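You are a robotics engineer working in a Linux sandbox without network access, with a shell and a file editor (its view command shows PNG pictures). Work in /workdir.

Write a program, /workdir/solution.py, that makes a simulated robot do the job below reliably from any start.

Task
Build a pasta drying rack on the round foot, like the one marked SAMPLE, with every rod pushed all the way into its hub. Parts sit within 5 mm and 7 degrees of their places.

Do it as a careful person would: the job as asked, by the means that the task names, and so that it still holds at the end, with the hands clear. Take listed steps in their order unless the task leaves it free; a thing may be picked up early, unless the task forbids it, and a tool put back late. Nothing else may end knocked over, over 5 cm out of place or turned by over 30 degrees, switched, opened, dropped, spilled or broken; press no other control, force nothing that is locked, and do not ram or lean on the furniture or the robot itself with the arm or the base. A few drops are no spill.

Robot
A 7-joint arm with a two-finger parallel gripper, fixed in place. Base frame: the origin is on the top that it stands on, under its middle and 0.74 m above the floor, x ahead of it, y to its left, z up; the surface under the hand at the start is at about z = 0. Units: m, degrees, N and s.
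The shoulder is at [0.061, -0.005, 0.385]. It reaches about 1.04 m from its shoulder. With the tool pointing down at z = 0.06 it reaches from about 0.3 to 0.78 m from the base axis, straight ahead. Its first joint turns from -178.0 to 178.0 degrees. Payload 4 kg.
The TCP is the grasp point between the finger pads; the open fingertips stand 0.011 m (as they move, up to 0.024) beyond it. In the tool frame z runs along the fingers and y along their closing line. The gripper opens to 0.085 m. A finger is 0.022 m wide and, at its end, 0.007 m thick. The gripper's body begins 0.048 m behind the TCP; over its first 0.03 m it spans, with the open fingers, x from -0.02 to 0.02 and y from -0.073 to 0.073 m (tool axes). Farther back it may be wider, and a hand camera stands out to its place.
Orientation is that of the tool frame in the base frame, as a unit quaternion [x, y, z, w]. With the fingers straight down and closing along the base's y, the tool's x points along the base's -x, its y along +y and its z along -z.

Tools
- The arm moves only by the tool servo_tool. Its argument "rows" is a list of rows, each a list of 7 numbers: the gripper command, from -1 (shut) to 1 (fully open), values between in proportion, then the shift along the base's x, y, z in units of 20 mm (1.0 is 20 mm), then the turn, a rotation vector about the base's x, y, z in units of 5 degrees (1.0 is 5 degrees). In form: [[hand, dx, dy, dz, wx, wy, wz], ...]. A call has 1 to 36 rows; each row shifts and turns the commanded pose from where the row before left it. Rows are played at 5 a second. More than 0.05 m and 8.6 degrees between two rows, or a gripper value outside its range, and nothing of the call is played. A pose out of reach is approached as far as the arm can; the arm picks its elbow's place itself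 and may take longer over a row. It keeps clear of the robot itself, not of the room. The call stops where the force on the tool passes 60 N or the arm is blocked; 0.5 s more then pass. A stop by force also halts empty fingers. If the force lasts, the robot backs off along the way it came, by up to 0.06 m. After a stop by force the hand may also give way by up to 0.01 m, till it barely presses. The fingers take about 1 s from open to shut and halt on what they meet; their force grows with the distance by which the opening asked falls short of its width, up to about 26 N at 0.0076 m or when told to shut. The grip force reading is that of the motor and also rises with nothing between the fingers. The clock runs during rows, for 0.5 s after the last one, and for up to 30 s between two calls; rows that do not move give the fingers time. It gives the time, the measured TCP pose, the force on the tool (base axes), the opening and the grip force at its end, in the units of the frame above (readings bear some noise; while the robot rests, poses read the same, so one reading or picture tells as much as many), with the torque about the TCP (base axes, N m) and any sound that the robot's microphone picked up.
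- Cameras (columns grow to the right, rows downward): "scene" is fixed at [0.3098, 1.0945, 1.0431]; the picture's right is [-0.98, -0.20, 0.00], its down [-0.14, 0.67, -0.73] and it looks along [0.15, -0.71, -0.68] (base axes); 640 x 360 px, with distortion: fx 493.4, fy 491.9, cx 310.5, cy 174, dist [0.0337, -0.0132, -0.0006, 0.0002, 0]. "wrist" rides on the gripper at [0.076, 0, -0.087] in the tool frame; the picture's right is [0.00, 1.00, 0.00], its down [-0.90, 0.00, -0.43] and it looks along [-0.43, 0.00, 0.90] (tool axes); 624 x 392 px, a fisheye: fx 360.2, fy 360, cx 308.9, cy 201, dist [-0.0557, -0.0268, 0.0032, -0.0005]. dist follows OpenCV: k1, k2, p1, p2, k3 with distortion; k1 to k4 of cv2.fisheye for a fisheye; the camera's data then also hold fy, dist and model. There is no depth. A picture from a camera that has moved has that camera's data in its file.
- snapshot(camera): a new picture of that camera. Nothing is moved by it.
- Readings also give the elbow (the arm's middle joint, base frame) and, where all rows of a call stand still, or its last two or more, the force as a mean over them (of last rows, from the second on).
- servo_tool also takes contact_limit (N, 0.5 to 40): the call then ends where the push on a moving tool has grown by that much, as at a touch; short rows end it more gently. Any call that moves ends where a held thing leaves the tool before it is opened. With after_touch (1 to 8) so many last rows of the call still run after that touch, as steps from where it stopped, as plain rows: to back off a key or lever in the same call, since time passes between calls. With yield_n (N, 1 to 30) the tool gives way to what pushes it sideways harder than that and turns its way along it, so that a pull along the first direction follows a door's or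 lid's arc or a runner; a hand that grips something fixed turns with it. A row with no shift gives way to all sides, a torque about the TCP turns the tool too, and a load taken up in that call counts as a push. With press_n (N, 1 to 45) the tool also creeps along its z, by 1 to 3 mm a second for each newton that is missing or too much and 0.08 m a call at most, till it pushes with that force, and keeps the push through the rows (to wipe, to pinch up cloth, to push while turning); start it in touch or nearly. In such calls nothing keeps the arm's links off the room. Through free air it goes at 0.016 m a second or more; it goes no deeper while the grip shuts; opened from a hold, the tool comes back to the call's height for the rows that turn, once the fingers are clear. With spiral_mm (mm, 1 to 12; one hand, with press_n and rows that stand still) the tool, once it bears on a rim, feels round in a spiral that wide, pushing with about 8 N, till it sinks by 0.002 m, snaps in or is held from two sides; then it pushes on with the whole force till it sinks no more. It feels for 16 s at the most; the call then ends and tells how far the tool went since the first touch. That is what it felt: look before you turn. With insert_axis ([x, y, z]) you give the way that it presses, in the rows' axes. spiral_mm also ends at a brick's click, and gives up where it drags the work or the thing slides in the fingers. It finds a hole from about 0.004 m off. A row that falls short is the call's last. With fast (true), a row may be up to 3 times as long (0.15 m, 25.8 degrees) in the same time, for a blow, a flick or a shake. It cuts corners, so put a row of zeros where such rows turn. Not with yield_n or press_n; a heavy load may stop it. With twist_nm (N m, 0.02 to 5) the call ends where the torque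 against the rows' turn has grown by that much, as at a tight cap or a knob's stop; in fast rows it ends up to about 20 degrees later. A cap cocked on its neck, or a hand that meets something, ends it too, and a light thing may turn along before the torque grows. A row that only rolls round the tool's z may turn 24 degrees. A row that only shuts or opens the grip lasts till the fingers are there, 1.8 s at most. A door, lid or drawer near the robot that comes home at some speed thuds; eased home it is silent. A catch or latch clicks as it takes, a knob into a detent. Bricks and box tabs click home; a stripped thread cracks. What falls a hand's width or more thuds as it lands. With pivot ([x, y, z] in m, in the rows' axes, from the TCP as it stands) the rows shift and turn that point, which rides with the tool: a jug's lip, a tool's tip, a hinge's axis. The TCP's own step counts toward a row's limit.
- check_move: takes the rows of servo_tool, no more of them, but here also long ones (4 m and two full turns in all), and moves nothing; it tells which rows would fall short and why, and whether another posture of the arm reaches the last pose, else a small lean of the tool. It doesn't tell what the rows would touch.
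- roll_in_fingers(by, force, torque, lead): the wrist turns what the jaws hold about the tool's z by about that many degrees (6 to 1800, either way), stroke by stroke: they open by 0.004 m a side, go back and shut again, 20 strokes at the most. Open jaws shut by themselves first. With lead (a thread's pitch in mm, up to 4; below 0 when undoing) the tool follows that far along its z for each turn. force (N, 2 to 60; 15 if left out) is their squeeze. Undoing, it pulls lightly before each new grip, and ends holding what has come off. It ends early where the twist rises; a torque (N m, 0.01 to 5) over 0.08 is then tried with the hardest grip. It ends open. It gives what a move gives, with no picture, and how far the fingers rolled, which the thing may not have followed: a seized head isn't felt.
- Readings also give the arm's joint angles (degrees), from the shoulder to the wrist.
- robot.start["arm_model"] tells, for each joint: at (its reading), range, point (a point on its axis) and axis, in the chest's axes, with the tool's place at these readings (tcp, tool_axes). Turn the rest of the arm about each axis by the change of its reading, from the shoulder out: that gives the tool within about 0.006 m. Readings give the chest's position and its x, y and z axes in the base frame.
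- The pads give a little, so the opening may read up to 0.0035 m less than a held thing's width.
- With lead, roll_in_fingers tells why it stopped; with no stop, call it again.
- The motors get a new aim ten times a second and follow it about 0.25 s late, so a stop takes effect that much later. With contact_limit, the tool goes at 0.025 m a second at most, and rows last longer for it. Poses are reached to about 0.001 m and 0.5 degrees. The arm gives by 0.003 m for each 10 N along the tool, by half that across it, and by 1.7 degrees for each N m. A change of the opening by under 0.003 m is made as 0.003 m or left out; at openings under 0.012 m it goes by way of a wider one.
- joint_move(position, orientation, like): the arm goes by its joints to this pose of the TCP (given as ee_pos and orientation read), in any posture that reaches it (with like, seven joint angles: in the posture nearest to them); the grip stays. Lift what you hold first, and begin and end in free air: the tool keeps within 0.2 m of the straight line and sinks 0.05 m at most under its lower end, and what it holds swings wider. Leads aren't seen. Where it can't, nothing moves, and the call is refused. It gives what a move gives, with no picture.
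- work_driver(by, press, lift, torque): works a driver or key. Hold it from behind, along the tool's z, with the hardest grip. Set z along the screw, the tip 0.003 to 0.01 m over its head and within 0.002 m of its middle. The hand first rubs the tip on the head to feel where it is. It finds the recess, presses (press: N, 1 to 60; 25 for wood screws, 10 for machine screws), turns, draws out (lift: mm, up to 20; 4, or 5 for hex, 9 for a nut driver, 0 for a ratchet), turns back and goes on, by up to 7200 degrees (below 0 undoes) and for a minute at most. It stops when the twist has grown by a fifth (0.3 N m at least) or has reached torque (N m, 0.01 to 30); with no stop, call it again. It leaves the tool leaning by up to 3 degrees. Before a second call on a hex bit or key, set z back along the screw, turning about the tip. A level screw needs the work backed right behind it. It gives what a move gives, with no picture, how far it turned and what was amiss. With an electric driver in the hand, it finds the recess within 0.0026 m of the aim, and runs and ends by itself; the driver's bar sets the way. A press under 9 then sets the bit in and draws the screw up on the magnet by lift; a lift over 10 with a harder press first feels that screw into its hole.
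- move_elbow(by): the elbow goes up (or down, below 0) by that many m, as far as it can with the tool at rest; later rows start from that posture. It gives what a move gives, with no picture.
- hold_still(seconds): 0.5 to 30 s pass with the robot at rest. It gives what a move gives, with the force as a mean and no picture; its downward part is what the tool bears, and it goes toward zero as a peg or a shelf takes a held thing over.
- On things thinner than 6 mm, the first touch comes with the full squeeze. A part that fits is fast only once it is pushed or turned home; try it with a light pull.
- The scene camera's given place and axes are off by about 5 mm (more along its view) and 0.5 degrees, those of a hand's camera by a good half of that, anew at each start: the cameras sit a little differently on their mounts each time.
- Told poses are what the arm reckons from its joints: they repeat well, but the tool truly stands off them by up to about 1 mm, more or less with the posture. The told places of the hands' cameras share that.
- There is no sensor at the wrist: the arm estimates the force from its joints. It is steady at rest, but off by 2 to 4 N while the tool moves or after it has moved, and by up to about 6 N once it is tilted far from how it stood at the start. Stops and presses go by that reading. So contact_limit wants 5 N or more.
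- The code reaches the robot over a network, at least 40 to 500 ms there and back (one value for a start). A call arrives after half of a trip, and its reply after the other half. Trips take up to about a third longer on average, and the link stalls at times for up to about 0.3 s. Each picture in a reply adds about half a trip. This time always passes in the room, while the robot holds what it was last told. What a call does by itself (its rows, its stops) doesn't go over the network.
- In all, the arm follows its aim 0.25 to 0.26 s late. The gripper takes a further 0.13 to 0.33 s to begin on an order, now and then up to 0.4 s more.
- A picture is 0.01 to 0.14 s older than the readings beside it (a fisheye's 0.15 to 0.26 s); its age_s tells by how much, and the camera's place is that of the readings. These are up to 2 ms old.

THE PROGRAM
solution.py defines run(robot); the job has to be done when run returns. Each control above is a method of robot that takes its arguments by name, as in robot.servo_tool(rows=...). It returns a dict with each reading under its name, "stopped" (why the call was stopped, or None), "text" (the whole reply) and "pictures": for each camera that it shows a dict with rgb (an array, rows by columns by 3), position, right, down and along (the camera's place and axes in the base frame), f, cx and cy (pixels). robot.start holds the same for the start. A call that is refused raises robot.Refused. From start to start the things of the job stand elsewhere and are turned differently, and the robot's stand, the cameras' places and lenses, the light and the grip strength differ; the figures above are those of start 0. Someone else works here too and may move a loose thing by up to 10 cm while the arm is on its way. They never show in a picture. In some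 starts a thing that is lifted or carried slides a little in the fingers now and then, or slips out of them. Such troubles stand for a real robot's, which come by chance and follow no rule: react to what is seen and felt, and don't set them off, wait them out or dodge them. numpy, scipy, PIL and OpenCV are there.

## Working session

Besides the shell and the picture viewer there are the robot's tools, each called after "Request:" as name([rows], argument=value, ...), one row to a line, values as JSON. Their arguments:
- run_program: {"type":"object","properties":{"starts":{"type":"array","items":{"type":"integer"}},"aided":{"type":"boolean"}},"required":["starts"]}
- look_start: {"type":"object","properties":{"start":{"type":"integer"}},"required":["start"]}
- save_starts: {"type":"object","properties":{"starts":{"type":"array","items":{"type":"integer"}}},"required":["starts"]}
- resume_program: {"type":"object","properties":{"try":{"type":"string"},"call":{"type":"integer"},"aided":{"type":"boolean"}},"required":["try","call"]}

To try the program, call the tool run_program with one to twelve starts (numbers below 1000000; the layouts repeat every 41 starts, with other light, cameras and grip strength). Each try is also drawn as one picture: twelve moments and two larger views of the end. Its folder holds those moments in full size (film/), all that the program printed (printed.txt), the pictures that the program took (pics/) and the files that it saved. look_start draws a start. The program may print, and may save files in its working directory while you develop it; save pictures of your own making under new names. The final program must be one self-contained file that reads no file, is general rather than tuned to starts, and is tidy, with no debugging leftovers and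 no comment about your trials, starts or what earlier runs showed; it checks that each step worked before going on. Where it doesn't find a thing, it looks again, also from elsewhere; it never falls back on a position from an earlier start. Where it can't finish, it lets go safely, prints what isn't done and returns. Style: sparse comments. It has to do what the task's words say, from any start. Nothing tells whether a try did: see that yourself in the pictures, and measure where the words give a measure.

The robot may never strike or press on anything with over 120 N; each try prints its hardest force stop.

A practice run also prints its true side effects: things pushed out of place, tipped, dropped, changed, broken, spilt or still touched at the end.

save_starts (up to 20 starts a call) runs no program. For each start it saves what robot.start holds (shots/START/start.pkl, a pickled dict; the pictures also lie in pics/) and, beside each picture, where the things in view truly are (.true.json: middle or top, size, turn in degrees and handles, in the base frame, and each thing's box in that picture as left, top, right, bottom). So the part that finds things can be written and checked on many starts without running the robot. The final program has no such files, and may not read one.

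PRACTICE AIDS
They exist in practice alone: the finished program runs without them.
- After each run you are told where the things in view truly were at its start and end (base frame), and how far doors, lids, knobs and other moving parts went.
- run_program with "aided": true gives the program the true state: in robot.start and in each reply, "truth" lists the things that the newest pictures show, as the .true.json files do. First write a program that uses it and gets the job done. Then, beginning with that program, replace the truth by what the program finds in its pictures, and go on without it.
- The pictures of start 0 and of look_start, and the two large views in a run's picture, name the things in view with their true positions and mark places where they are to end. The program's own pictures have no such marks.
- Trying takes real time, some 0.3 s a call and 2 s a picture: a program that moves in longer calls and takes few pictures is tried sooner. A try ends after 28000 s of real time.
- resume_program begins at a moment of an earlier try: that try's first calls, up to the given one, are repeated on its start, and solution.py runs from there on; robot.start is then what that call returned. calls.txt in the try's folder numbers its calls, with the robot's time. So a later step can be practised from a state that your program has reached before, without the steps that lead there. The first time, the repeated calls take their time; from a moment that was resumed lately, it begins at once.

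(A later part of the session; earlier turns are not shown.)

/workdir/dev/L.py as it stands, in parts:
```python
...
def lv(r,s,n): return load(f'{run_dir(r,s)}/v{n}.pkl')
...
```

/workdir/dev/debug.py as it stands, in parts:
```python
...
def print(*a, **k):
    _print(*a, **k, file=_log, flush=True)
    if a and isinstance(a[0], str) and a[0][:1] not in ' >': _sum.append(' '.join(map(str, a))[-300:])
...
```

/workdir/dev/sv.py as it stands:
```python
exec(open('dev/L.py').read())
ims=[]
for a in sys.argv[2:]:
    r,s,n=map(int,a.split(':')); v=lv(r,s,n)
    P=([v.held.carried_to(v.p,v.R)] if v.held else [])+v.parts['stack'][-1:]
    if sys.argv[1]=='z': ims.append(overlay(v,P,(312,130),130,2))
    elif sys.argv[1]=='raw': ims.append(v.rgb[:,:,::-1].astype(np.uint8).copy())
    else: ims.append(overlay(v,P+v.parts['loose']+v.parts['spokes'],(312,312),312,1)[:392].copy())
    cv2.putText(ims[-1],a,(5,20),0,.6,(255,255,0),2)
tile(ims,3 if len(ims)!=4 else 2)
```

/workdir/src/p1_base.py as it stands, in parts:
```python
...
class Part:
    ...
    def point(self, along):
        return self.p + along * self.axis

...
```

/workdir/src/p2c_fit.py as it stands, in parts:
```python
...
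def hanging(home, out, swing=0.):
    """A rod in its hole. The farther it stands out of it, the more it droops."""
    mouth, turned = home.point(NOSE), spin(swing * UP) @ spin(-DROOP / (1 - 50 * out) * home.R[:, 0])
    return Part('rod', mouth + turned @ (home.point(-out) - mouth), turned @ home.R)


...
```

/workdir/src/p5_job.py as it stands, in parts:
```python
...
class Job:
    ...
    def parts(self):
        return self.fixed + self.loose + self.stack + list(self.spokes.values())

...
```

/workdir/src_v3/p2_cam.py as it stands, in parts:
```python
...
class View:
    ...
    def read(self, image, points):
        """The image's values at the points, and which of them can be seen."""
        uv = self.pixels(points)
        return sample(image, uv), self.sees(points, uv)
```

Request:
run_program(starts=[32,33,35,36,24,17,4,71])

```text
start 32: the program ran to its end; ended at 1207 s after 676 calls; force stops 0; side effects: none; picture: runs/048_start32/film.png
truly, at the start (base frame, m): round rack foot middle [0.555, 0.038, 0.02], turned 157.0 degrees; rack post middle [0.77, 0.073, 0.083], turned 127.0 degrees; rack hub middle [0.552, 0.222, 0.031], turned -23.0 degrees; drying rod middle [0.822, -0.183, 0.018], turned 144.0 degrees; drying rod middle [0.798, -0.165, 0.018], turned 144.0 degrees; drying rod middle [0.772, -0.146, 0.018], turned 144.0 degrees; drying rod middle [0.746, -0.127, 0.018], turned 144.0 degrees; rack hub middle [0.332, -0.002, 0.031], turned 60.0 degrees; drying rod middle [0.721, -0.108, 0.018], turned 144.0 degrees; drying rod middle [0.695, -0.089, 0.018], turned 144.0 degrees; drying rod middle [0.344, 0.289, 0.018], turned 159.0 degrees; drying rod middle [0.314, 0.301, 0.018], turned 159.0 degrees; rack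 hub middle [0.422, 0.156, 0.031], turned -77.0 degrees; drying rod middle [0.285, 0.312, 0.018], turned 159.0 degrees; drying rod middle [0.255, 0.323, 0.018], turned 159.0 degrees; drying rod middle [0.225, 0.335, 0.018], turned 159.0 degrees
truly, at the end (base frame, m): round rack foot middle [0.556, 0.038, 0.02], turned 159.0 degrees; rack post middle [0.556, 0.038, 0.107], turned 159.0 degrees; rack hub middle [0.557, 0.038, 0.251], turned 9.0 degrees; drying rod middle [0.47, 0.025, 0.246], turned 99.0 degrees; drying rod middle [0.543, 0.125, 0.246], turned 11.0 degrees; drying rod middle [0.639, 0.007, 0.2], turned -109.0 degrees; drying rod middle [0.475, 0.071, 0.2], turned 68.0 degrees; rack hub middle [0.557, 0.038, 0.296], turned 39.0 degrees; drying rod middle [0.525, -0.045, 0.2], turned 160.0 degrees; drying rod middle [0.588, 0.12, 0.2], turned -20.0 degrees; drying rod middle [0.571, -0.05, 0.246], turned -171.0 degrees; drying rod middle [0.644, 0.053, 0.246], turned -81.0 degrees; rack hub middle [0.557, 0.038, 0.205], turned -21.0 degrees; drying rod middle [0.501, 0.106, 0.292], turned 40.0 degrees; drying rod middle [0.613, -0.031, 0.292], turned 39.0 degrees; drying rod middle [0.489, -0.018, 0.292], turned -51.0 degrees
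the fingers missed the knob. | found no free way for the arm. | The rack is built. | END 1205.9 pics 151

start 33: the program ran to its end; ended at 1257 s after 583 calls; force stops 0; side effects: none; picture: runs/048_start33/film.png
truly, at the start (base frame, m): round rack foot middle [0.346, 0.254, 0.02], turned 127.0 degrees; rack post middle [0.457, 0.066, 0.083], turned 115.0 degrees; rack hub middle [0.491, 0.288, 0.031], turned -112.0 degrees; drying rod middle [0.646, 0.056, 0.018], turned 121.0 degrees; drying rod middle [0.631, 0.082, 0.018], turned 121.0 degrees; drying rod middle [0.614, 0.109, 0.018], turned 121.0 degrees; drying rod middle [0.598, 0.137, 0.018], turned 121.0 degrees; rack hub middle [0.114, 0.53, 0.031], turned 135.0 degrees; drying rod middle [0.582, 0.164, 0.018], turned 121.0 degrees; drying rod middle [0.565, 0.192, 0.018], turned 121.0 degrees; drying rod middle [0.365, 0.435, 0.018], turned 118.0 degrees; drying rod middle [0.35, 0.463, 0.018], turned 118.0 degrees; rack hub middle [0.017, 0.334, 0.031], turned 59.0 degrees; drying rod middle [0.335, 0.492, 0.018], turned 118.0 degrees; drying rod middle [0.32, 0.52, 0.018], turned 118.0 degrees; drying rod middle [0.305, 0.548, 0.018], turned 118.0 degrees
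truly, at the end (base frame, m): round rack foot middle [0.345, 0.254, 0.02], turned 127.0 degrees; rack post middle [0.345, 0.254, 0.107], turned 126.0 degrees; rack hub middle [0.345, 0.254, 0.205], turned -144.0 degrees; drying rod middle [0.433, 0.265, 0.293], turned -83.0 degrees; drying rod middle [0.258, 0.244, 0.292], turned 97.0 degrees; drying rod middle [0.337, 0.342, 0.292], turned 6.0 degrees; drying rod middle [0.265, 0.29, 0.246], turned 67.0 degrees; rack hub middle [0.345, 0.255, 0.296], turned -174.0 degrees; drying rod middle [0.38, 0.336, 0.246], turned -22.0 degrees; drying rod middle [0.396, 0.182, 0.2], turned -145.0 degrees; drying rod middle [0.417, 0.306, 0.2], turned -54.0 degrees; drying rod middle [0.294, 0.326, 0.2], turned -145.0 degrees; rack hub middle [0.346, 0.254, 0.251], turned 156.0 degrees; drying rod middle [0.274, 0.202, 0.2], turned 127.0 degrees; drying rod middle [0.31, 0.174, 0.246], turned 157.0 degrees; drying rod middle [0.426, 0.219, 0.246], turned -114.0 degrees
the rod slid in the fingers. | the rod slid in the fingers. | the rod slid in the fingers. | The rack is built. | END 1255.8 pics 147

start 35: the program ran to its end; ended at 1827 s after 814 calls; force stops 0; side effects: dryer rod4 on the floor; picture: runs/048_start35/film.png
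truly, at the start (base frame, m): round rack foot middle [0.619, 0.189, 0.02], turned 6.0 degrees; rack post middle [0.639, 0.009, 0.083], turned -63.0 degrees; rack hub middle [0.385, -0.033, 0.031], turned -130.0 degrees; drying rod middle [0.816, -0.151, 0.018], turned 151.0 degrees; drying rod middle [0.789, -0.136, 0.018], turned 151.0 degrees; drying rod middle [0.762, -0.121, 0.018], turned 151.0 degrees; drying rod middle [0.734, -0.105, 0.018], turned 151.0 degrees; rack hub middle [0.424, 0.17, 0.031], turned -116.0 degrees; drying rod middle [0.706, -0.089, 0.018], turned 151.0 degrees; drying rod middle [0.678, -0.074, 0.018], turned 151.0 degrees; drying rod middle [0.427, 0.373, 0.018], turned 153.0 degrees; drying rod middle [0.398, 0.388, 0.018], turned 153.0 degrees; rack hub middle [0.277, 0.17, 0.031], turned -70.0 degrees; drying rod middle [0.37, 0.402, 0.018], turned 153.0 degrees; drying rod middle [0.342, 0.417, 0.018], turned 153.0 degrees; drying rod middle [0.313, 0.432, 0.018], turned 153.0 degrees
truly, at the end (base frame, m): round rack foot middle [0.55, 0.134, 0.02], turned 0.0 degrees; rack post middle [0.55, 0.135, 0.107], turned -90.0 degrees; rack hub middle [0.551, 0.135, 0.25], turned -60.0 degrees; drying rod middle [0.477, 0.182, 0.292], turned 58.0 degrees; drying rod middle [0.598, 0.21, 0.293], turned -32.0 degrees; drying rod middle [0.51, 0.214, 0.246], turned 27.0 degrees; drying rod middle [0.629, 0.177, 0.246], turned 116.0 degrees; rack hub middle [0.551, 0.135, 0.205], turned 180.0 degrees; drying rod middle [1.105, 0.445, -0.734], turned -66.0 degrees; drying rod middle [0.639, 0.137, 0.2], turned -86.0 degrees; drying rod middle [0.463, 0.133, 0.2], turned 93.0 degrees; drying rod middle [0.553, 0.047, 0.2], turned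 -177.0 degrees; rack hub middle [0.551, 0.135, 0.296], turned -31.0 degrees; drying rod middle [0.476, 0.089, 0.246], turned 122.0 degrees; drying rod middle [0.597, 0.06, 0.246], turned -148.0 degrees; drying rod middle [0.507, 0.059, 0.292], turned 151.0 degrees
the rod is out of reach. | a rod was not found. | the rod is out of reach. | the rod is out of reach. | the rod is out of reach. | the rod is out of reach. | the rod is out of reach. | the rod is out of reach. | Giving up: too many setbacks. | Not in place: a rod of hub 1. | END 1827.3 pics 227

start 36: the program ran to its end; ended at 1001 s after 550 calls; force stops 0; side effects: none; picture: runs/048_start36/film.png
truly, at the start (base frame, m): round rack foot middle [0.363, 0.19, 0.02], turned 129.0 degrees; rack post middle [0.677, -0.121, 0.083], turned 25.0 degrees; rack hub middle [0.509, 0.23, 0.031], turned -103.0 degrees; drying rod middle [0.622, 0.0, 0.018], turned 157.0 degrees; drying rod middle [0.594, 0.011, 0.018], turned 157.0 degrees; drying rod middle [0.565, 0.024, 0.018], turned 157.0 degrees; drying rod middle [0.535, 0.036, 0.018], turned 157.0 degrees; rack hub middle [0.302, 0.021, 0.031], turned 147.0 degrees; drying rod middle [0.506, 0.049, 0.018], turned 157.0 degrees; drying rod middle [0.476, 0.061, 0.018], turned 157.0 degrees; drying rod middle [0.311, 0.362, 0.018], turned 133.0 degrees; drying rod middle [0.29, 0.386, 0.018], turned 133.0 degrees; rack hub middle [0.215, 0.661, 0.031], turned 108.0 degrees; drying rod middle [0.268, 0.409, 0.018], turned 133.0 degrees; drying rod middle [0.246, 0.433, 0.018], turned 133.0 degrees; drying rod middle [0.224, 0.456, 0.018], turned 133.0 degrees
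truly, at the end (base frame, m): round rack foot middle [0.37, 0.24, 0.02], turned 128.0 degrees; rack post middle [0.37, 0.24, 0.107], turned 38.0 degrees; rack hub middle [0.37, 0.24, 0.205], turned -142.0 degrees; drying rod middle [0.458, 0.253, 0.293], turned -82.0 degrees; drying rod middle [0.283, 0.229, 0.292], turned -84.0 degrees; drying rod middle [0.384, 0.153, 0.292], turned -170.0 degrees; drying rod middle [0.453, 0.209, 0.246], turned 68.0 degrees; rack hub middle [0.37, 0.24, 0.251], turned -111.0 degrees; drying rod middle [0.337, 0.158, 0.246], turned -22.0 degrees; drying rod middle [0.425, 0.171, 0.2], turned 38.0 degrees; drying rod middle [0.439, 0.295, 0.2], turned -52.0 degrees; drying rod middle [0.301, 0.185, 0.2], turned 129.0 degrees; rack hub middle [0.37, 0.241, 0.296], turned -171.0 degrees; drying rod middle [0.315, 0.309, 0.2], turned 40.0 degrees; drying rod middle [0.402, 0.323, 0.246], turned -20.0 degrees; drying rod middle [0.288, 0.272, 0.246], turned 70.0 degrees
a rod did not go into its hole. | The rack is built. | END 999.9 pics 141

start 24: the program ran to its end; ended at 1283 s after 746 calls; force stops 0; side effects: none; picture: runs/048_start24/film.png
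truly, at the start (base frame, m): round rack foot middle [0.59, 0.146, 0.02], turned 51.0 degrees; rack post middle [0.522, -0.155, 0.083], turned 53.0 degrees; rack hub middle [0.438, 0.388, 0.031], turned -107.0 degrees; drying rod middle [0.696, -0.175, 0.018], turned 121.0 degrees; drying rod middle [0.68, -0.15, 0.018], turned 121.0 degrees; drying rod middle [0.664, -0.122, 0.018], turned 121.0 degrees; drying rod middle [0.647, -0.095, 0.018], turned 121.0 degrees; rack hub middle [0.335, 0.114, 0.031], turned 152.0 degrees; drying rod middle [0.63, -0.067, 0.018], turned 121.0 degrees; drying rod middle [0.614, -0.04, 0.018], turned 121.0 degrees; drying rod middle [0.317, 0.239, 0.018], turned 104.0 degrees; drying rod middle [0.309, 0.27, 0.018], turned 104.0 degrees; rack hub middle [0.461, 0.058, 0.031], turned -67.0 degrees; drying rod middle [0.301, 0.301, 0.018], turned 104.0 degrees; drying rod middle [0.293, 0.332, 0.018], turned 104.0 degrees; drying rod middle [0.286, 0.363, 0.018], turned 104.0 degrees
truly, at the end (base frame, m): round rack foot middle [0.59, 0.146, 0.02], turned 49.0 degrees; rack post middle [0.59, 0.146, 0.107], turned 49.0 degrees; rack hub middle [0.591, 0.147, 0.296], turned -72.0 degrees; drying rod middle [0.563, 0.23, 0.292], turned 18.0 degrees; drying rod middle [0.573, 0.06, 0.246], turned 169.0 degrees; drying rod middle [0.658, 0.089, 0.2], turned -130.0 degrees; drying rod middle [0.532, 0.081, 0.2], turned 139.0 degrees; rack hub middle [0.591, 0.146, 0.251], turned -101.0 degrees; drying rod middle [0.525, 0.204, 0.2], turned 49.0 degrees; drying rod middle [0.649, 0.212, 0.2], turned -41.0 degrees; drying rod middle [0.608, 0.233, 0.246], turned 169.0 degrees; drying rod middle [0.505, 0.164, 0.246], turned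 -103.0 degrees; rack hub middle [0.591, 0.146, 0.205], turned 49.0 degrees; drying rod middle [0.678, 0.13, 0.246], turned -100.0 degrees; drying rod middle [0.619, 0.063, 0.292], turned -160.0 degrees; drying rod middle [0.507, 0.118, 0.292], turned 109.0 degrees
the rod slid in the fingers. | a rod did not go into its hole. | The rack is built. | END 1282.1 pics 148

start 17: the program ran to its end; ended at 1199 s after 583 calls; force stops 0; side effects: none; picture: runs/048_start17/film.png
truly, at the start (base frame, m): round rack foot middle [0.546, -0.245, 0.02], turned 148.0 degrees; rack post middle [0.523, -0.404, 0.083], turned 159.0 degrees; rack hub middle [0.39, -0.152, 0.031], turned 55.0 degrees; drying rod middle [0.363, -0.639, 0.018], turned 54.0 degrees; drying rod middle [0.38, -0.614, 0.018], turned 54.0 degrees; drying rod middle [0.399, -0.588, 0.018], turned 54.0 degrees; drying rod middle [0.418, -0.562, 0.018], turned 54.0 degrees; rack hub middle [0.381, -0.252, 0.031], turned -44.0 degrees; drying rod middle [0.437, -0.536, 0.018], turned 54.0 degrees; drying rod middle [0.455, -0.51, 0.018], turned 54.0 degrees; drying rod middle [0.595, -0.035, 0.018], turned 118.0 degrees; drying rod middle [0.58, -0.007, 0.018], turned 118.0 degrees; rack hub middle [0.328, 0.01, 0.031], turned -146.0 degrees; drying rod middle [0.565, 0.021, 0.018], turned 118.0 degrees; drying rod middle [0.55, 0.049, 0.018], turned 118.0 degrees; drying rod middle [0.535, 0.077, 0.018], turned 118.0 degrees
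truly, at the end (base frame, m): round rack foot middle [0.546, -0.245, 0.02], turned 146.0 degrees; rack post middle [0.546, -0.245, 0.107], turned 146.0 degrees; rack hub middle [0.547, -0.246, 0.251], turned -5.0 degrees; drying rod middle [0.626, -0.207, 0.292], turned -63.0 degrees; drying rod middle [0.468, -0.286, 0.292], turned 118.0 degrees; drying rod middle [0.586, -0.325, 0.292], turned -152.0 degrees; drying rod middle [0.635, -0.252, 0.246], turned -94.0 degrees; rack hub middle [0.546, -0.246, 0.205], turned 55.0 degrees; drying rod middle [0.541, -0.335, 0.246], turned 177.0 degrees; drying rod middle [0.619, -0.295, 0.2], turned -122.0 degrees; drying rod middle [0.596, -0.173, 0.2], turned -35.0 degrees; drying rod middle [0.498, -0.319, 0.2], turned 148.0 degrees; rack hub middle [0.547, -0.246, 0.296], turned 115.0 degrees; drying rod middle [0.472, -0.198, 0.2], turned 58.0 degrees; drying rod middle [0.552, -0.158, 0.246], turned -3.0 degrees; drying rod middle [0.459, -0.241, 0.246], turned 88.0 degrees
The rack is built. | END 1197.7 pics 124

start 4: the program ran to its end; ended at 2054 s after 1018 calls; force stops 0; side effects: none; picture: runs/048_start4/film.png
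truly, at the start (base frame, m): round rack foot middle [0.488, 0.166, 0.02], turned -51.0 degrees; rack post middle [0.523, -0.032, 0.083], turned -163.0 degrees; rack hub middle [0.608, 0.277, 0.031], turned -141.0 degrees; drying rod middle [0.689, -0.213, 0.018], turned 131.0 degrees; drying rod middle [0.669, -0.19, 0.018], turned 131.0 degrees; drying rod middle [0.648, -0.166, 0.018], turned 131.0 degrees; drying rod middle [0.627, -0.142, 0.018], turned 131.0 degrees; rack hub middle [0.207, 0.417, 0.031], turned 49.0 degrees; drying rod middle [0.606, -0.118, 0.018], turned 131.0 degrees; drying rod middle [0.585, -0.094, 0.018], turned 131.0 degrees; drying rod middle [0.423, 0.345, 0.018], turned 122.0 degrees; drying rod middle [0.406, 0.372, 0.018], turned 122.0 degrees; rack hub middle [0.285, 0.139, 0.031], turned -19.0 degrees; drying rod middle [0.389, 0.399, 0.018], turned 122.0 degrees; drying rod middle [0.372, 0.427, 0.018], turned 122.0 degrees; drying rod middle [0.356, 0.454, 0.018], turned 122.0 degrees
truly, at the end (base frame, m): round rack foot middle [0.487, 0.166, 0.02], turned -50.0 degrees; rack post middle [0.487, 0.167, 0.107], turned -141.0 degrees; rack hub middle [0.488, 0.167, 0.205], turned -141.0 degrees; drying rod middle [0.575, 0.18, 0.292], turned 100.0 degrees; drying rod middle [0.499, 0.08, 0.292], turned -173.0 degrees; drying rod middle [0.57, 0.136, 0.246], turned -109.0 degrees; drying rod middle [0.452, 0.086, 0.246], turned 156.0 degrees; drying rod middle [0.541, 0.096, 0.2], turned -143.0 degrees; drying rod middle [0.556, 0.222, 0.2], turned -52.0 degrees; drying rod middle [0.417, 0.114, 0.2], turned 126.0 degrees; rack hub middle [0.488, 0.167, 0.251], turned -22.0 degrees; drying rod middle [0.435, 0.238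, 0.2], turned 35.0 degrees; drying rod middle [0.522, 0.248, 0.246], turned -24.0 degrees; drying rod middle [0.405, 0.197, 0.246], turned 71.0 degrees; drying rod middle [0.477, 0.255, 0.292], turned 7.0 degrees; rod holder middle [0.381, 0.413, 0.009], turned 122.0 degrees
the rod slid in the fingers. | found no way to set the knob down. | found no way to set the knob down. | the knob does not sit on its peg. | a knob was not found. | a knob was not found. | a knob was not found. | a knob was not found. | a knob was not found. | Giving up: too many setbacks. | Not in place: knob. | END 2054.1 pics 275

start 71: the program ran to its end; ended at 1037 s after 599 calls; force stops 0; side effects: none; picture: runs/048_start71/film.png
truly, at the start (base frame, m): round rack foot middle [0.546, 0.181, 0.02], turned 49.0 degrees; rack post middle [0.363, 0.092, 0.083], turned -70.0 degrees; rack hub middle [0.286, 0.055, 0.031], turned 175.0 degrees; drying rod middle [0.665, -0.244, 0.018], turned 108.0 degrees; drying rod middle [0.656, -0.215, 0.018], turned 108.0 degrees; drying rod middle [0.646, -0.184, 0.018], turned 108.0 degrees; drying rod middle [0.636, -0.154, 0.018], turned 108.0 degrees; rack hub middle [0.327, -0.039, 0.031], turned 176.0 degrees; drying rod middle [0.627, -0.124, 0.018], turned 108.0 degrees; drying rod middle [0.617, -0.093, 0.018], turned 108.0 degrees; drying rod middle [0.415, 0.297, 0.018], turned 132.0 degrees; drying rod middle [0.394, 0.321, 0.018], turned 132.0 degrees; rack hub middle [0.193, 0.311, 0.031], turned 114.0 degrees; drying rod middle [0.373, 0.344, 0.018], turned 132.0 degrees; drying rod middle [0.351, 0.368, 0.018], turned 132.0 degrees; drying rod middle [0.33, 0.392, 0.018], turned 132.0 degrees
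truly, at the end (base frame, m): round rack foot middle [0.546, 0.181, 0.02], turned 50.0 degrees; rack post middle [0.546, 0.181, 0.107], turned -41.0 degrees; rack hub middle [0.546, 0.181, 0.205], turned -131.0 degrees; drying rod middle [0.629, 0.211, 0.292], turned -70.0 degrees; drying rod middle [0.463, 0.152, 0.292], turned 111.0 degrees; drying rod middle [0.576, 0.099, 0.293], turned -159.0 degrees; drying rod middle [0.516, 0.265, 0.292], turned 21.0 degrees; rack hub middle [0.546, 0.182, 0.251], turned 169.0 degrees; drying rod middle [0.459, 0.198, 0.246], turned 80.0 degrees; drying rod middle [0.563, 0.268, 0.246], turned -11.0 degrees; drying rod middle [0.603, 0.248, 0.2], turned -41.0 degrees; drying rod middle [0.489, 0.114, 0.2], turned 139.0 degrees; rack hub middle [0.546, 0.182, 0.296], turned -161.0 degrees; drying rod middle [0.479, 0.239, 0.2], turned 49.0 degrees; drying rod middle [0.613, 0.124, 0.2], turned -129.0 degrees; drying rod middle [0.53, 0.095, 0.247], turned 170.0 degrees
The rack is built. | END 1036.2 pics 128
```

```bash
cd /workdir && grep -n "^>\|^Set\|play False None" runs/048_start35/log.txt | cut -c1-130 | sed -n 20,50p; grep -n "fit_spoke" runs/048_start35/log.txt | awk '{print $1,$(NF-12)}' >/dev/null; echo; grep -n "^>\|^Set\|play False None\|pick knob\|let_go.*knob\|fit_fallen" runs/048_start4/log.txt | awk '/add_part knob/{f=1} f' | cut -c1-200 | head -34
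```

```text
254:> add_rod [3,3] t=760
276:> add_part hub t=820
288:> straighten t=855
291:> add_rod [4,0] t=861
313:> add_rod [4,2] t=927
331:> add_rod [4,1] t=974
352:> add_rod [4,3] t=1032
371:> add_part knob t=1083
393:> straighten t=1160
396:> press_down knob[550.9 135.1 313.6]y90.4 t=1168
397:    play False None miss [ 2.5  0.4 20.3] pose [-19.6   0.    0. ] F [-3.4, -0.7, 30.4] [25.7, 28.7, 17.5, 74.9, -8.6, 76.7, -
399:> check_rack t=1184
418:> add_rod [2,1] t=1216
419:> seek rod t=1216
420:> identify rod [ 0.325  -0.4549  0.    ] t=1250
423:> identify rod [ 0.2754 -0.2374  0.    ] t=1270
425:> identify rod [0.3902 0.439  0.    ] t=1291
428:> identify rod [0.3847 0.329  0.    ] t=1322
431:> identify rod [ 0.5514  0.135  -0.    ] t=1353
434:Setback: the rod is out of reach.
435:> recover t=1411
436:> on_rack rod[550.9 223.    0. ]y0.0 t=1419
437:> check_rack t=1419
451:> seek rod [0.5509 0.223  0.    ] t=1431
452:> identify rod [0.5509 0.223  0.    ] t=1431
456:> identify rod [ 0.2745 -0.2348  0.    ] t=1499
459:> identify rod [ 0.3257 -0.4546  0.    ] t=1518
462:> identify rod [0.3572 0.3432 0.    ] t=1536
466:> identify rod [ 0.4134 -0.374   0.    ] t=1570
470:> identify rod [ 0.551   0.1352 -0.    ] t=1596
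474:> identify rod [ 0.751 -0.112  0.018] t=1664

336:> add_part knob t=809
337:> shift knob[388.1  21.8  -0. ]y-0.0 [0.16 0.45 0.  ] t=809
340:  pick knob[387.   22.4  -0. ]y-0.0 f -> None w=0.0313 pose=[  0.395   0.019   0.029 -26.089 -45.      0.   ] q=[2.0, 71.1, 18.1, 83.7, -28.6, 75.7, 4.6] knob[13.9  0.  26.5]y-0.2 ax[-0.707  0.002
344:Setback: found no way to set the knob down.
345:> recover t=831
346:> put_away t=831
347:Setback: found no way to set the knob down.
348:> recover t=831
349:> put_away t=831
354:  let_go -> knob[219.7 344.9   0.2]y20.5 ax[ 0.007 -0.001  1.   ] pose=[  0.275   0.365   0.077  20.12  -44.657   0.   ] q=[48.8, 69.9, 5.4, 67.9, -22.4, 85.4, -14.1]
356:> check_rack t=904
373:> add_part knob t=927
376:  pick knob[221.2 345.    0. ]y0.0 f -> None w=0.032 pose=[ 0.222  0.346  0.032 34.963 -7.5    0.   ] q=[61.6, 52.4, -0.3, 111.8, -8.2, 22.9, -19.3] knob[ 2.   0.  32.5]y-0.2 ax[-0.133  0.002 -0.9
407:    play False None miss [ 2.2  1.1 14.6] pose [174.4  -7.6   0. ] F [-1.9, -1.6, 26.1] [6.4, 20.2, -24.1, 95.2, 14.6, 59.9, 139.4]
410:> straighten t=1076
411:  let_go -> knob[487.7 167.3 320.8]y174.8 pose=[  0.472   0.169   0.419 174.396  -7.594   0.   ] q=[5.6, 16.0, -25.5, 87.4, 11.8, 72.3, 141.2]
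413:Setback: the knob does not sit on its peg.
414:> recover t=1083
415:> on_rack knob[487.7 167.3 320.8]y174.8 t=1086
417:> check_rack t=1092
434:> seek knob [0.4877 0.1673 0.3408] t=1112
435:> identify knob [0.4877 0.1673 0.3408] t=1112
436:    fit_fallen knob [v141,v142] [0.4877 0.1673 0.    ] -> [0.3725,knob[538.9 124.7  41. ]y128.2] (array([ 0.79,  0.62, -0.03]), '')
437:> identify knob [ 0.022 -0.534  0.   ] t=1154
439:    fit_fallen knob [v150,v151] [ 0.022 -0.534  0.   ] -> [0.2593,knob[  81.2 -419.5   30.3]y44.2] (array([ 0.7 , -0.72, -0.  ]), '')
440:> identify knob [ 0.3007 -0.3843  0.    ] t=1174
441:    fit_fallen knob [v152,v153] [ 0.3007 -0.3843  0.    ] -> [0.0000,None] 
442:> identify knob [ 0.2649 -0.4083  0.    ] t=1187
443:    fit_fallen knob [v154,v155] [ 0.2649 -0.4083  0.    ] -> [0.0000,None] 
444:> identify knob [ 0.3909 -0.3137  0.    ] t=1199
446:    fit_fallen knob [v156,v157] [ 0.3909 -0.3137  0.    ] -> [0.0000,None] 
447:> identify knob [ 0.3565 -0.1988  0.    ] t=1216
448:    fit_fallen knob [v158,v159] [ 0.3565 -0.1988  0.    ] -> [0.0000,None] 
449:> identify knob [ 0.4876  0.1679 -0.    ] t=1231
```

```bash
cd /workdir && sed -n 377,416p runs/048_start4/log.txt | cut -c1-120 | sed 's/play False the tool touched.*miss//' ; cat > /tmp/t.py <<'EOF'
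exec(open('dev/L.py').read())
out=[]
for n in range(40,118):
    v=lv(48,35,n); S=dict(zip(v.d['keys'],v.parts['spokes']))
    if (2,1) in S:
        w,s=v.read(v.wood,hanging(S[2,1],0).point(np.linspace(-.07,0,10)[:,None])); out.append(f'{n}:{(w*s).sum():.0f}/{s.sum()}')
print(*out)
EOF
python /tmp/t.py; python dev/sv.py z 48:4:132 48:4:133 48:4:134 48:4:135 48:4:137 48:4:138
```

```text
      m [v130] q0.87 knob[223.9 346.5  74.6]y34.9 d[-0.3 -0.1  0.1] tilt 0.2
      m [v130] q0.91 knob[223.9 346.5  74.5]y34.9 d[-0.3 -0.1  0. ] tilt 0.0
  feel v130 -> True knob[ 1.7 -0.1 32.5]y-0.2 ax[-0.132  0.002 -0.991] lp=-7.6
      m [v131] q0.91 knob[520.2 129.1 358. ]y130.3 ax[0.002 0.005 1.   ] d[ 0.1 -0.   0. ] tilt 0.1
      m [v131] q0.91 knob[520.2 129.1 358. ]y130.3 ax[0.002 0.004 1.   ] d[ 0.1 -0.   0. ] tilt 0.0
  feel v131 -> True knob[ 1.6 -0.1 32.5]y-0.2 ax[-0.132  0.002 -0.991] lp=-7.6
      m [v131] q0.88 hub[486.5 166.9 266.5]y100.4 d[-1.2  0.1  0. ] tilt 0.0
    play False stopped in row 11: the force on the tool changed b miss [ 0.8  0.4 14.7] pose [86.4 -7.6  0. ] F [0.2, -0
    play False stopped in row 11: the force on the tool changed b miss [ 0.  -0.6 14. ] pose [90.4 -7.6  0. ] F [0.3, -0
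    play False stopped in row 11: the force on the tool changed b miss [-0.1  0.6 14.6] pose [94.4 -7.6  0. ] F [1.4, 1.
    play False stopped in row 10: the force on the tool changed b miss [ 0.7 -0.1 15.2] pose [98.4 -7.6  0. ] F [1.2, 1.
    play False stopped in row 10: the force on the tool changed b miss [ 0.   0.5 16. ] pose [102.4  -7.6   0. ] F [-1.1
    play False stopped in row 11: the force on the tool changed b miss [ 0.7  0.5 16. ] pose [106.4  -7.6   0. ] F [1.4,
    play False stopped in row 10: the force on the tool changed b miss [-0.1  0.  15.9] pose [110.4  -7.6   0. ] F [0.8,
    play False stopped in row 11: the force on the tool changed b miss [-0.1 -0.4 16. ] pose [114.4  -7.6   0. ] F [0.1,
    play False stopped in row 10: the force on the tool changed b miss [ 0.   0.6 15.9] pose [118.4  -7.6   0. ] F [-0.8
    play False stopped in row 10: the force on the tool changed b miss [-0.1 -0.6 15.8] pose [122.4  -7.6   0. ] F [1.3,
    play False stopped in row 10: the force on the tool changed b miss [ 0.1  0.5 16. ] pose [126.4  -7.6   0. ] F [1.6,
    play False stopped in row 9: the force on the tool changed by miss [ 0.5 -0.  15.9] pose [130.4  -7.6   0. ] F [3.0,
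    play False stopped in row 11: the force on the tool changed b miss [ 0.1  0.1 15.9] pose [134.4  -7.6   0. ] F [0.5,
    play False stopped in row 10: the force on the tool changed b miss [ 0.1  0.5 15.6] pose [138.4  -7.6   0. ] F [0.4,
    play False stopped in row 11: the force on the tool changed b miss [ 0.4 -0.4 15.8] pose [142.4  -7.6   0. ] F [-1.6
    play False stopped in row 11: the force on the tool changed b miss [-0.4  0.4 15.6] pose [146.4  -7.6   0. ] F [-0.3
    play False stopped in row 11: the force on the tool changed b miss [ 1.2 -0.3 16. ] pose [150.4  -7.6   0. ] F [-0.3
    play False stopped in row 10: the force on the tool changed b miss [-0.8 -0.1 15.4] pose [154.4  -7.6   0. ] F [0.1,
    play False stopped in row 11: the force on the tool changed b miss [ 0.9  0.7 15.3] pose [158.4  -7.6   0. ] F [-0.9
    play False stopped in row 11: the force on the tool changed b miss [ 0.3  0.4 15.1] pose [162.4  -7.6   0. ] F [-0.6
    play False stopped in row 11: the force on the tool changed b miss [ 0.1 -0.1 14.7] pose [166.4  -7.6   0. ] F [-0.5
    play False stopped in row 11: the force on the tool changed b miss [-0.3  0.2 14.1] pose [170.4  -7.6   0. ] F [-0.4
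    play False stopped in row 11: the force on the tool changed b miss [ 0.2  0.1 13.4] pose [174.4  -7.6   0. ] F [0.2,
    play False None miss [ 2.2  1.1 14.6] pose [174.4  -7.6   0. ] F [-1.9, -1.6, 26.1] [6.4, 20.2, -24.1, 95.2, 14.6, 5
      m [v132] q1.00 knob[492.2 167.8 319.7]y174.9 ax[-0.015  0.     1.   ] d[ 3.2 -0.3  2.5] tilt 0.2
  feel v132 -> True knob[-1.9 -0.1 30.5]y-0.2 ax[-0.13   0.002 -0.992] lp=-7.4
> straighten t=1076
  let_go -> knob[487.7 167.3 320.8]y174.8 pose=[  0.472   0.169   0.419 174.396  -7.594   0.   ] q=[5.6, 16.0, -25.5, 87
      m [v133] q0.48 knob[486.5 167.6 312.6]y130.4 d[0.  0.7 0.1] tilt 0.0
Setback: the knob does not sit on its peg.
> recover t=1083
> on_rack knob[487.7 167.3 320.8]y174.8 t=1086
      m [v136] q0.36 knob[485.7 167.6 312.8]y130.4 d[-0.8  0.7  0.3] tilt 0.0
63:0/0 64:0/0 65:0/0 66:0/0 67:0/0 68:0/0 69:0/0 70:0/0 71:0/0 72:0/0 73:0/0 74:4/4 75:0/0 76:0/0 77:10/10 78:10/10 79:10/10 80:7/10 81:0/0 82:0/0 83:8/10 84:0/0 85:0/0 86:0/3 87:0/0 88:3/10 89:0/0 90:0/0 91:0/6 92:0/7 93:0/5 94:0/5 95:3/10 96:0/10 97:0/0 98:0/0 99:0/0 100:0/0 101:0/0 102:0/0 103:0/2 104:0/6 105:0/0 106:0/0 107:0/0 108:0/0 109:0/0 110:0/0 111:0/10 112:0/10 113:0/9 114:0/7 115:1/10 116:0/10 117:0/0
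```

View /workdir/pics/a.png

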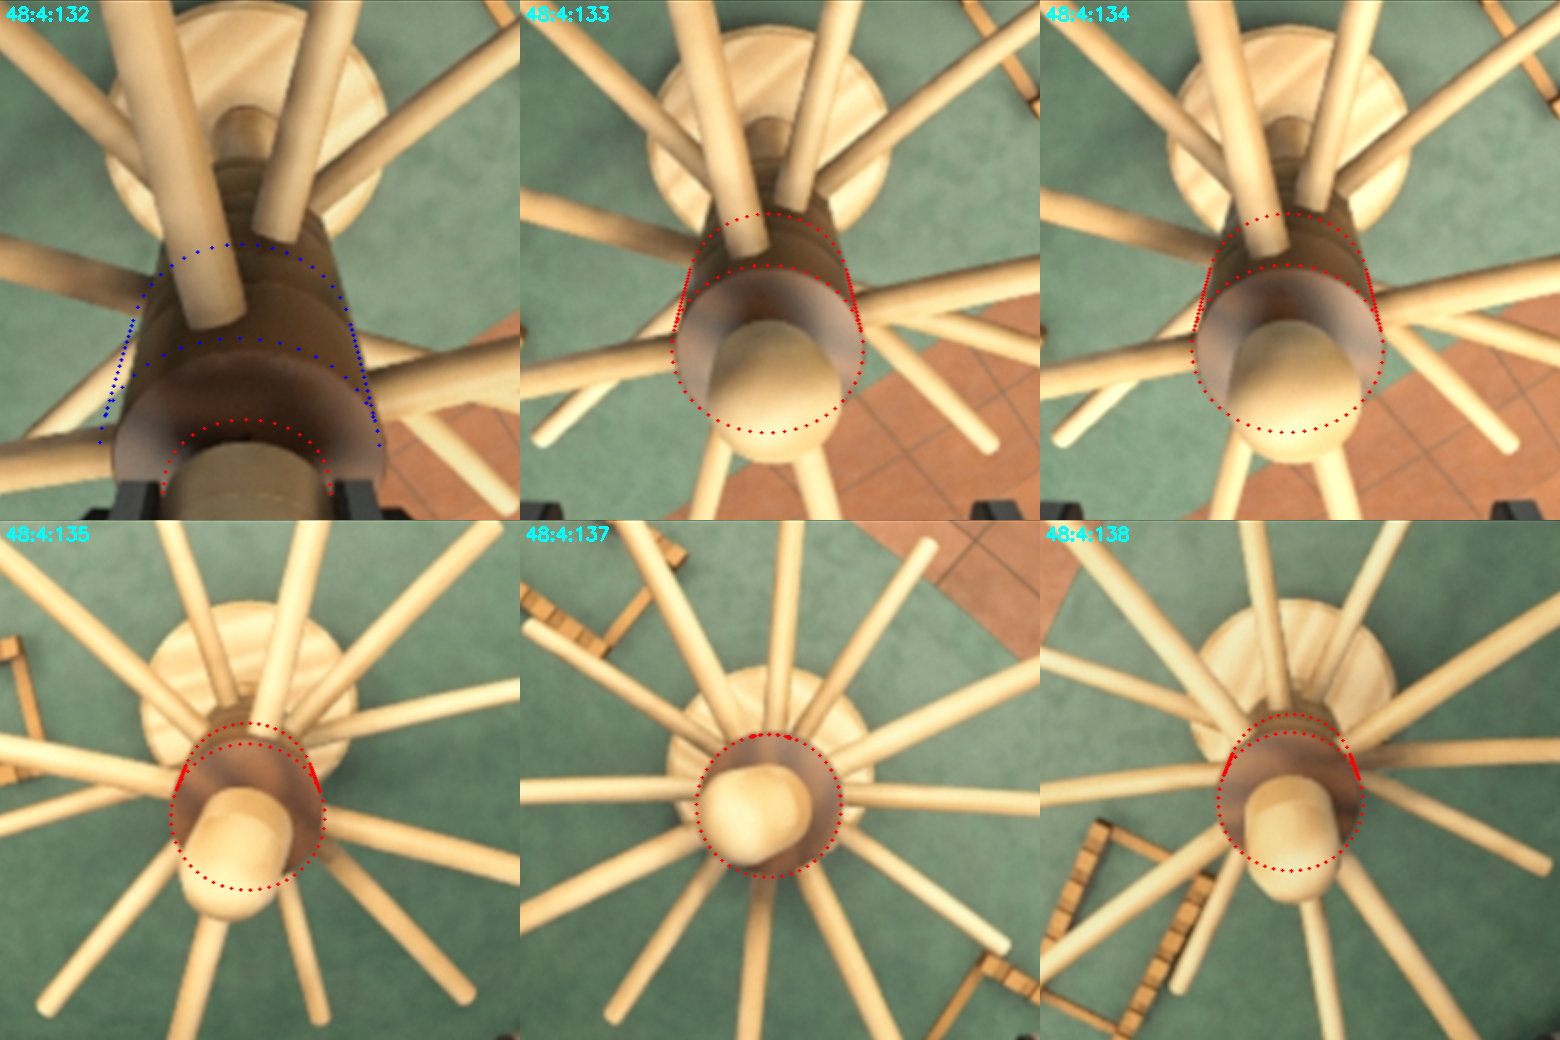

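```bash
cd /workdir && cat > dev/knob2.py <<'EOF'
import sys,glob,re
for d in sorted(sum([glob.glob(f'runs/{int(a):03d}_start*') for a in sys.argv[1:]],[])):
    L=open(d+'/log.txt').read(); i=L.find('> add_part knob')
    if i<0: continue
    out=[]; pk=[]
    for l in L[i:].split('\n'):
        m=re.search(r'play (\w+) (\w+).*miss \[(.*?)\] pose \[(.*?)\] F \[(.*?)\]',l)
        if m: pk.append('%.1f'%(float(m.group(3).split()[2])-2)+('(%s)'%m.group(5).split()[2] if m.group(2)=='None' or float(m.group(5).split()[2])>14 else '')); pitch=m.group(4).split()[1]; continue
        if len(pk)>1 or (pk and out[-1:]==['P']): out.append(f'[{len(pk)}p{float(pitch):.0f}: '+' '.join(pk[-4:])+']')
        pk=[]
        if l.startswith('> press'): out.append('P')
        if l.startswith('> straighten'): out.append('S')
        m=re.match(r'\s+m \[v\d+\] q(\S+) knob\[(.*?)\]',l)
        if m and 305<float(m.group(2).split()[2])<335: out.append('q%s:%.1f'%(m.group(1)[:3],float(m.group(2).split()[2])-312.5))
    print(d[5:],*out[:14])
EOF
python dev/knob2.py 37 38 47 48
```

```text
037_start11 [12p-36: 13.2 12.3 6.0 7.2(17.5)] q0.9:-0.5 q0.9:-0.3 S q0.8:-0.9 P [2p0: 20.0(33.3) -23.7(-0.4)] q0.8:-0.8
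037_start12 [10p-22: 13.8 13.2 7.0 7.7(22.5)] q0.8:-0.6 q0.8:-0.8 S q0.9:-0.3 P [2p0: 18.8(39.3) -22.4] q0.9:-0.7
037_start15 [14p-15: 12.3 11.9 3.0(9.1) 6.4(13.6)] q0.9:-0.8 q1.0:-1.4 S q0.9:-0.2 P [2p0: 19.4(33.4) -21.7(-3.2)] q0.8:-0.5
037_start4 [23p-45: 14.0 14.5 14.4 14.4] [25p-45: 14.6 14.1 14.4 13.6(28.7)] q0.5:6.5 q0.5:6.4 S q0.4:0.1 q0.3:-2.1
037_start7 [3p-8: 12.6 8.2 8.3(18.6)] q1.0:3.3 S q0.9:5.6 P [2p0: 13.3(23.2) -16.0(-1.4)] q0.9:-1.2
037_start8 [13p-8: 12.7 11.9 8.7 7.1(17.9)] q1.0:-0.3 q1.0:-0.6 S q0.9:-0.1 P [1p0: 21.1] q0.9:0.5
038_start16 [16p-22: 16.1 15.7 9.4 10.7(24.5)] q0.9:-0.2 S q0.7:-0.1 P [1p0: 19.8(37.8)] q0.8:0.0
038_start17 [14p0: 12.8 12.1 8.6 8.2(16.0)] q1.0:2.5 S q0.6:2.4 P [2p0: 17.6(28.3) -18.3] q0.6:-2.6
038_start19 [21p-22: 13.6 11.9 6.6 8.2(15.2)] q0.9:-0.1 q0.9:0.1 S q0.9:1.1 P [1p0: 17.9(31.5)] q0.9:-0.2
038_start21 [15p-0: 12.7 12.2 5.8 7.3(15.0)] q0.8:-0.5 q0.8:-0.4 S q0.9:1.3 P [1p0: 18.2(29.1)] q0.9:0.5
038_start22 [25p23: 14.7 14.5 5.1(9.8) 8.1(13.2)] q0.9:1.3 q0.9:0.2 S q1.0:1.0 P [2p0: 18.7(25.8) -15.5] q1.0:-0.1
038_start23 [4p-21: 13.8 13.5 5.5 8.5(16.7)] q0.9:0.8 q0.9:0.5 S q0.9:1.1 P [1p0: 18.4(32.2)] q0.8:-0.2
047_start20 [13p-15: 12.4 12.2 9.2 7.9(22.1)] q1.0:2.3 S q1.0:4.9 P [1p0: 14.9(30.9)] q0.9:-0.1
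047_start25 [14p-15: 12.8 12.7 9.1 8.5(21.2)] q0.8:1.1 q0.8:0.8 S q0.9:0.4 P [1p0: 18.7(36.8)] q0.9:-0.4
047_start26 [7p0: 13.0 12.3 5.9 6.9(18.8)] q1.0:-0.2 q0.9:-0.6 S q1.0:0.3 P [1p0: 19.4(37.6)] q0.9:0.4
047_start27 [25p-22: 14.2 14.4 3.4(12.8) 7.1(20.4)] q0.9:0.2 q0.9:-0.4 S q1.0:-0.2 P [1p0: 19.5(35.2)] q1.0:0.0
047_start28 [15p-0: 12.3 11.8 8.5 8.1(24.1)] q1.0:1.1 q1.0:0.1 S q0.9:2.3 P [2p0: 17.6(35.4) -18.5] q0.9:0.7
047_start29 [25p-23: 12.9 14.2 12.4 11.1(23.3)] q1.0:2.6 q1.0:2.6 S q0.9:3.3 P [1p0: 16.1(32.3)] q0.8:-0.1
047_start31 [23p-23: 11.8 11.3 3.5(9.9) 6.3(16.0)] q0.9:-1.1 q0.9:-1.5 S q0.8:1.2 P [1p0: 17.8(32.7)] q0.8:-0.1
048_start17 [14p-0: 12.6 12.2 8.3 8.5(17.4)] q1.0:3.1 S q0.9:5.2 P [2p0: 14.4(24.8) -21.3] q0.9:0.4
048_start24 [24p-15: 13.6 13.6 13.6 13.8] [16p-15: 12.5 12.2 8.0 11.2(19.5)] q1.0:2.8 q1.0:2.8 S q0.9:3.6 P [1p0: 14.9(25.8)] q0.9:-0.4
048_start32 [22p-0: 12.8 11.9 7.4 8.1(15.0)] q0.9:1.1 q0.9:0.1 S q0.9:1.5 P [1p0: 17.1(28.4)] q0.9:-0.3
048_start33 [5p-24: 12.8 11.4 2.9(10.9) 7.3(18.3)] q0.9:-0.7 q0.9:-0.9 S q0.9:1.1 P [1p0: 18.1(35.7)] q0.9:-0.2
048_start35 [8p0: 13.4 12.9 9.1 9.5(19.8)] q1.0:1.1 q1.0:1.0 S q0.9:1.1 P [1p0: 18.3(30.4)] q0.9:0.1
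048_start36 [3p-8: 12.6 4.4(12.7) 7.4(17.7)] q1.0:-0.7 q0.9:-0.7 S q0.9:0.1 P [1p0: 19.2(37.1)] q0.9:-0.2
048_start4 [24p-8: 12.7 12.1 11.4 12.6(26.1)] q1.0:7.2 S q0.4:0.1 q0.3:0.3
048_start71 [21p-15: 14.0 12.6 8.6 12.1(20.9)] q1.0:4.0 q1.0:4.3 S q0.9:3.9 P [1p0: 15.8(25.0)] q1.0:0.6
```

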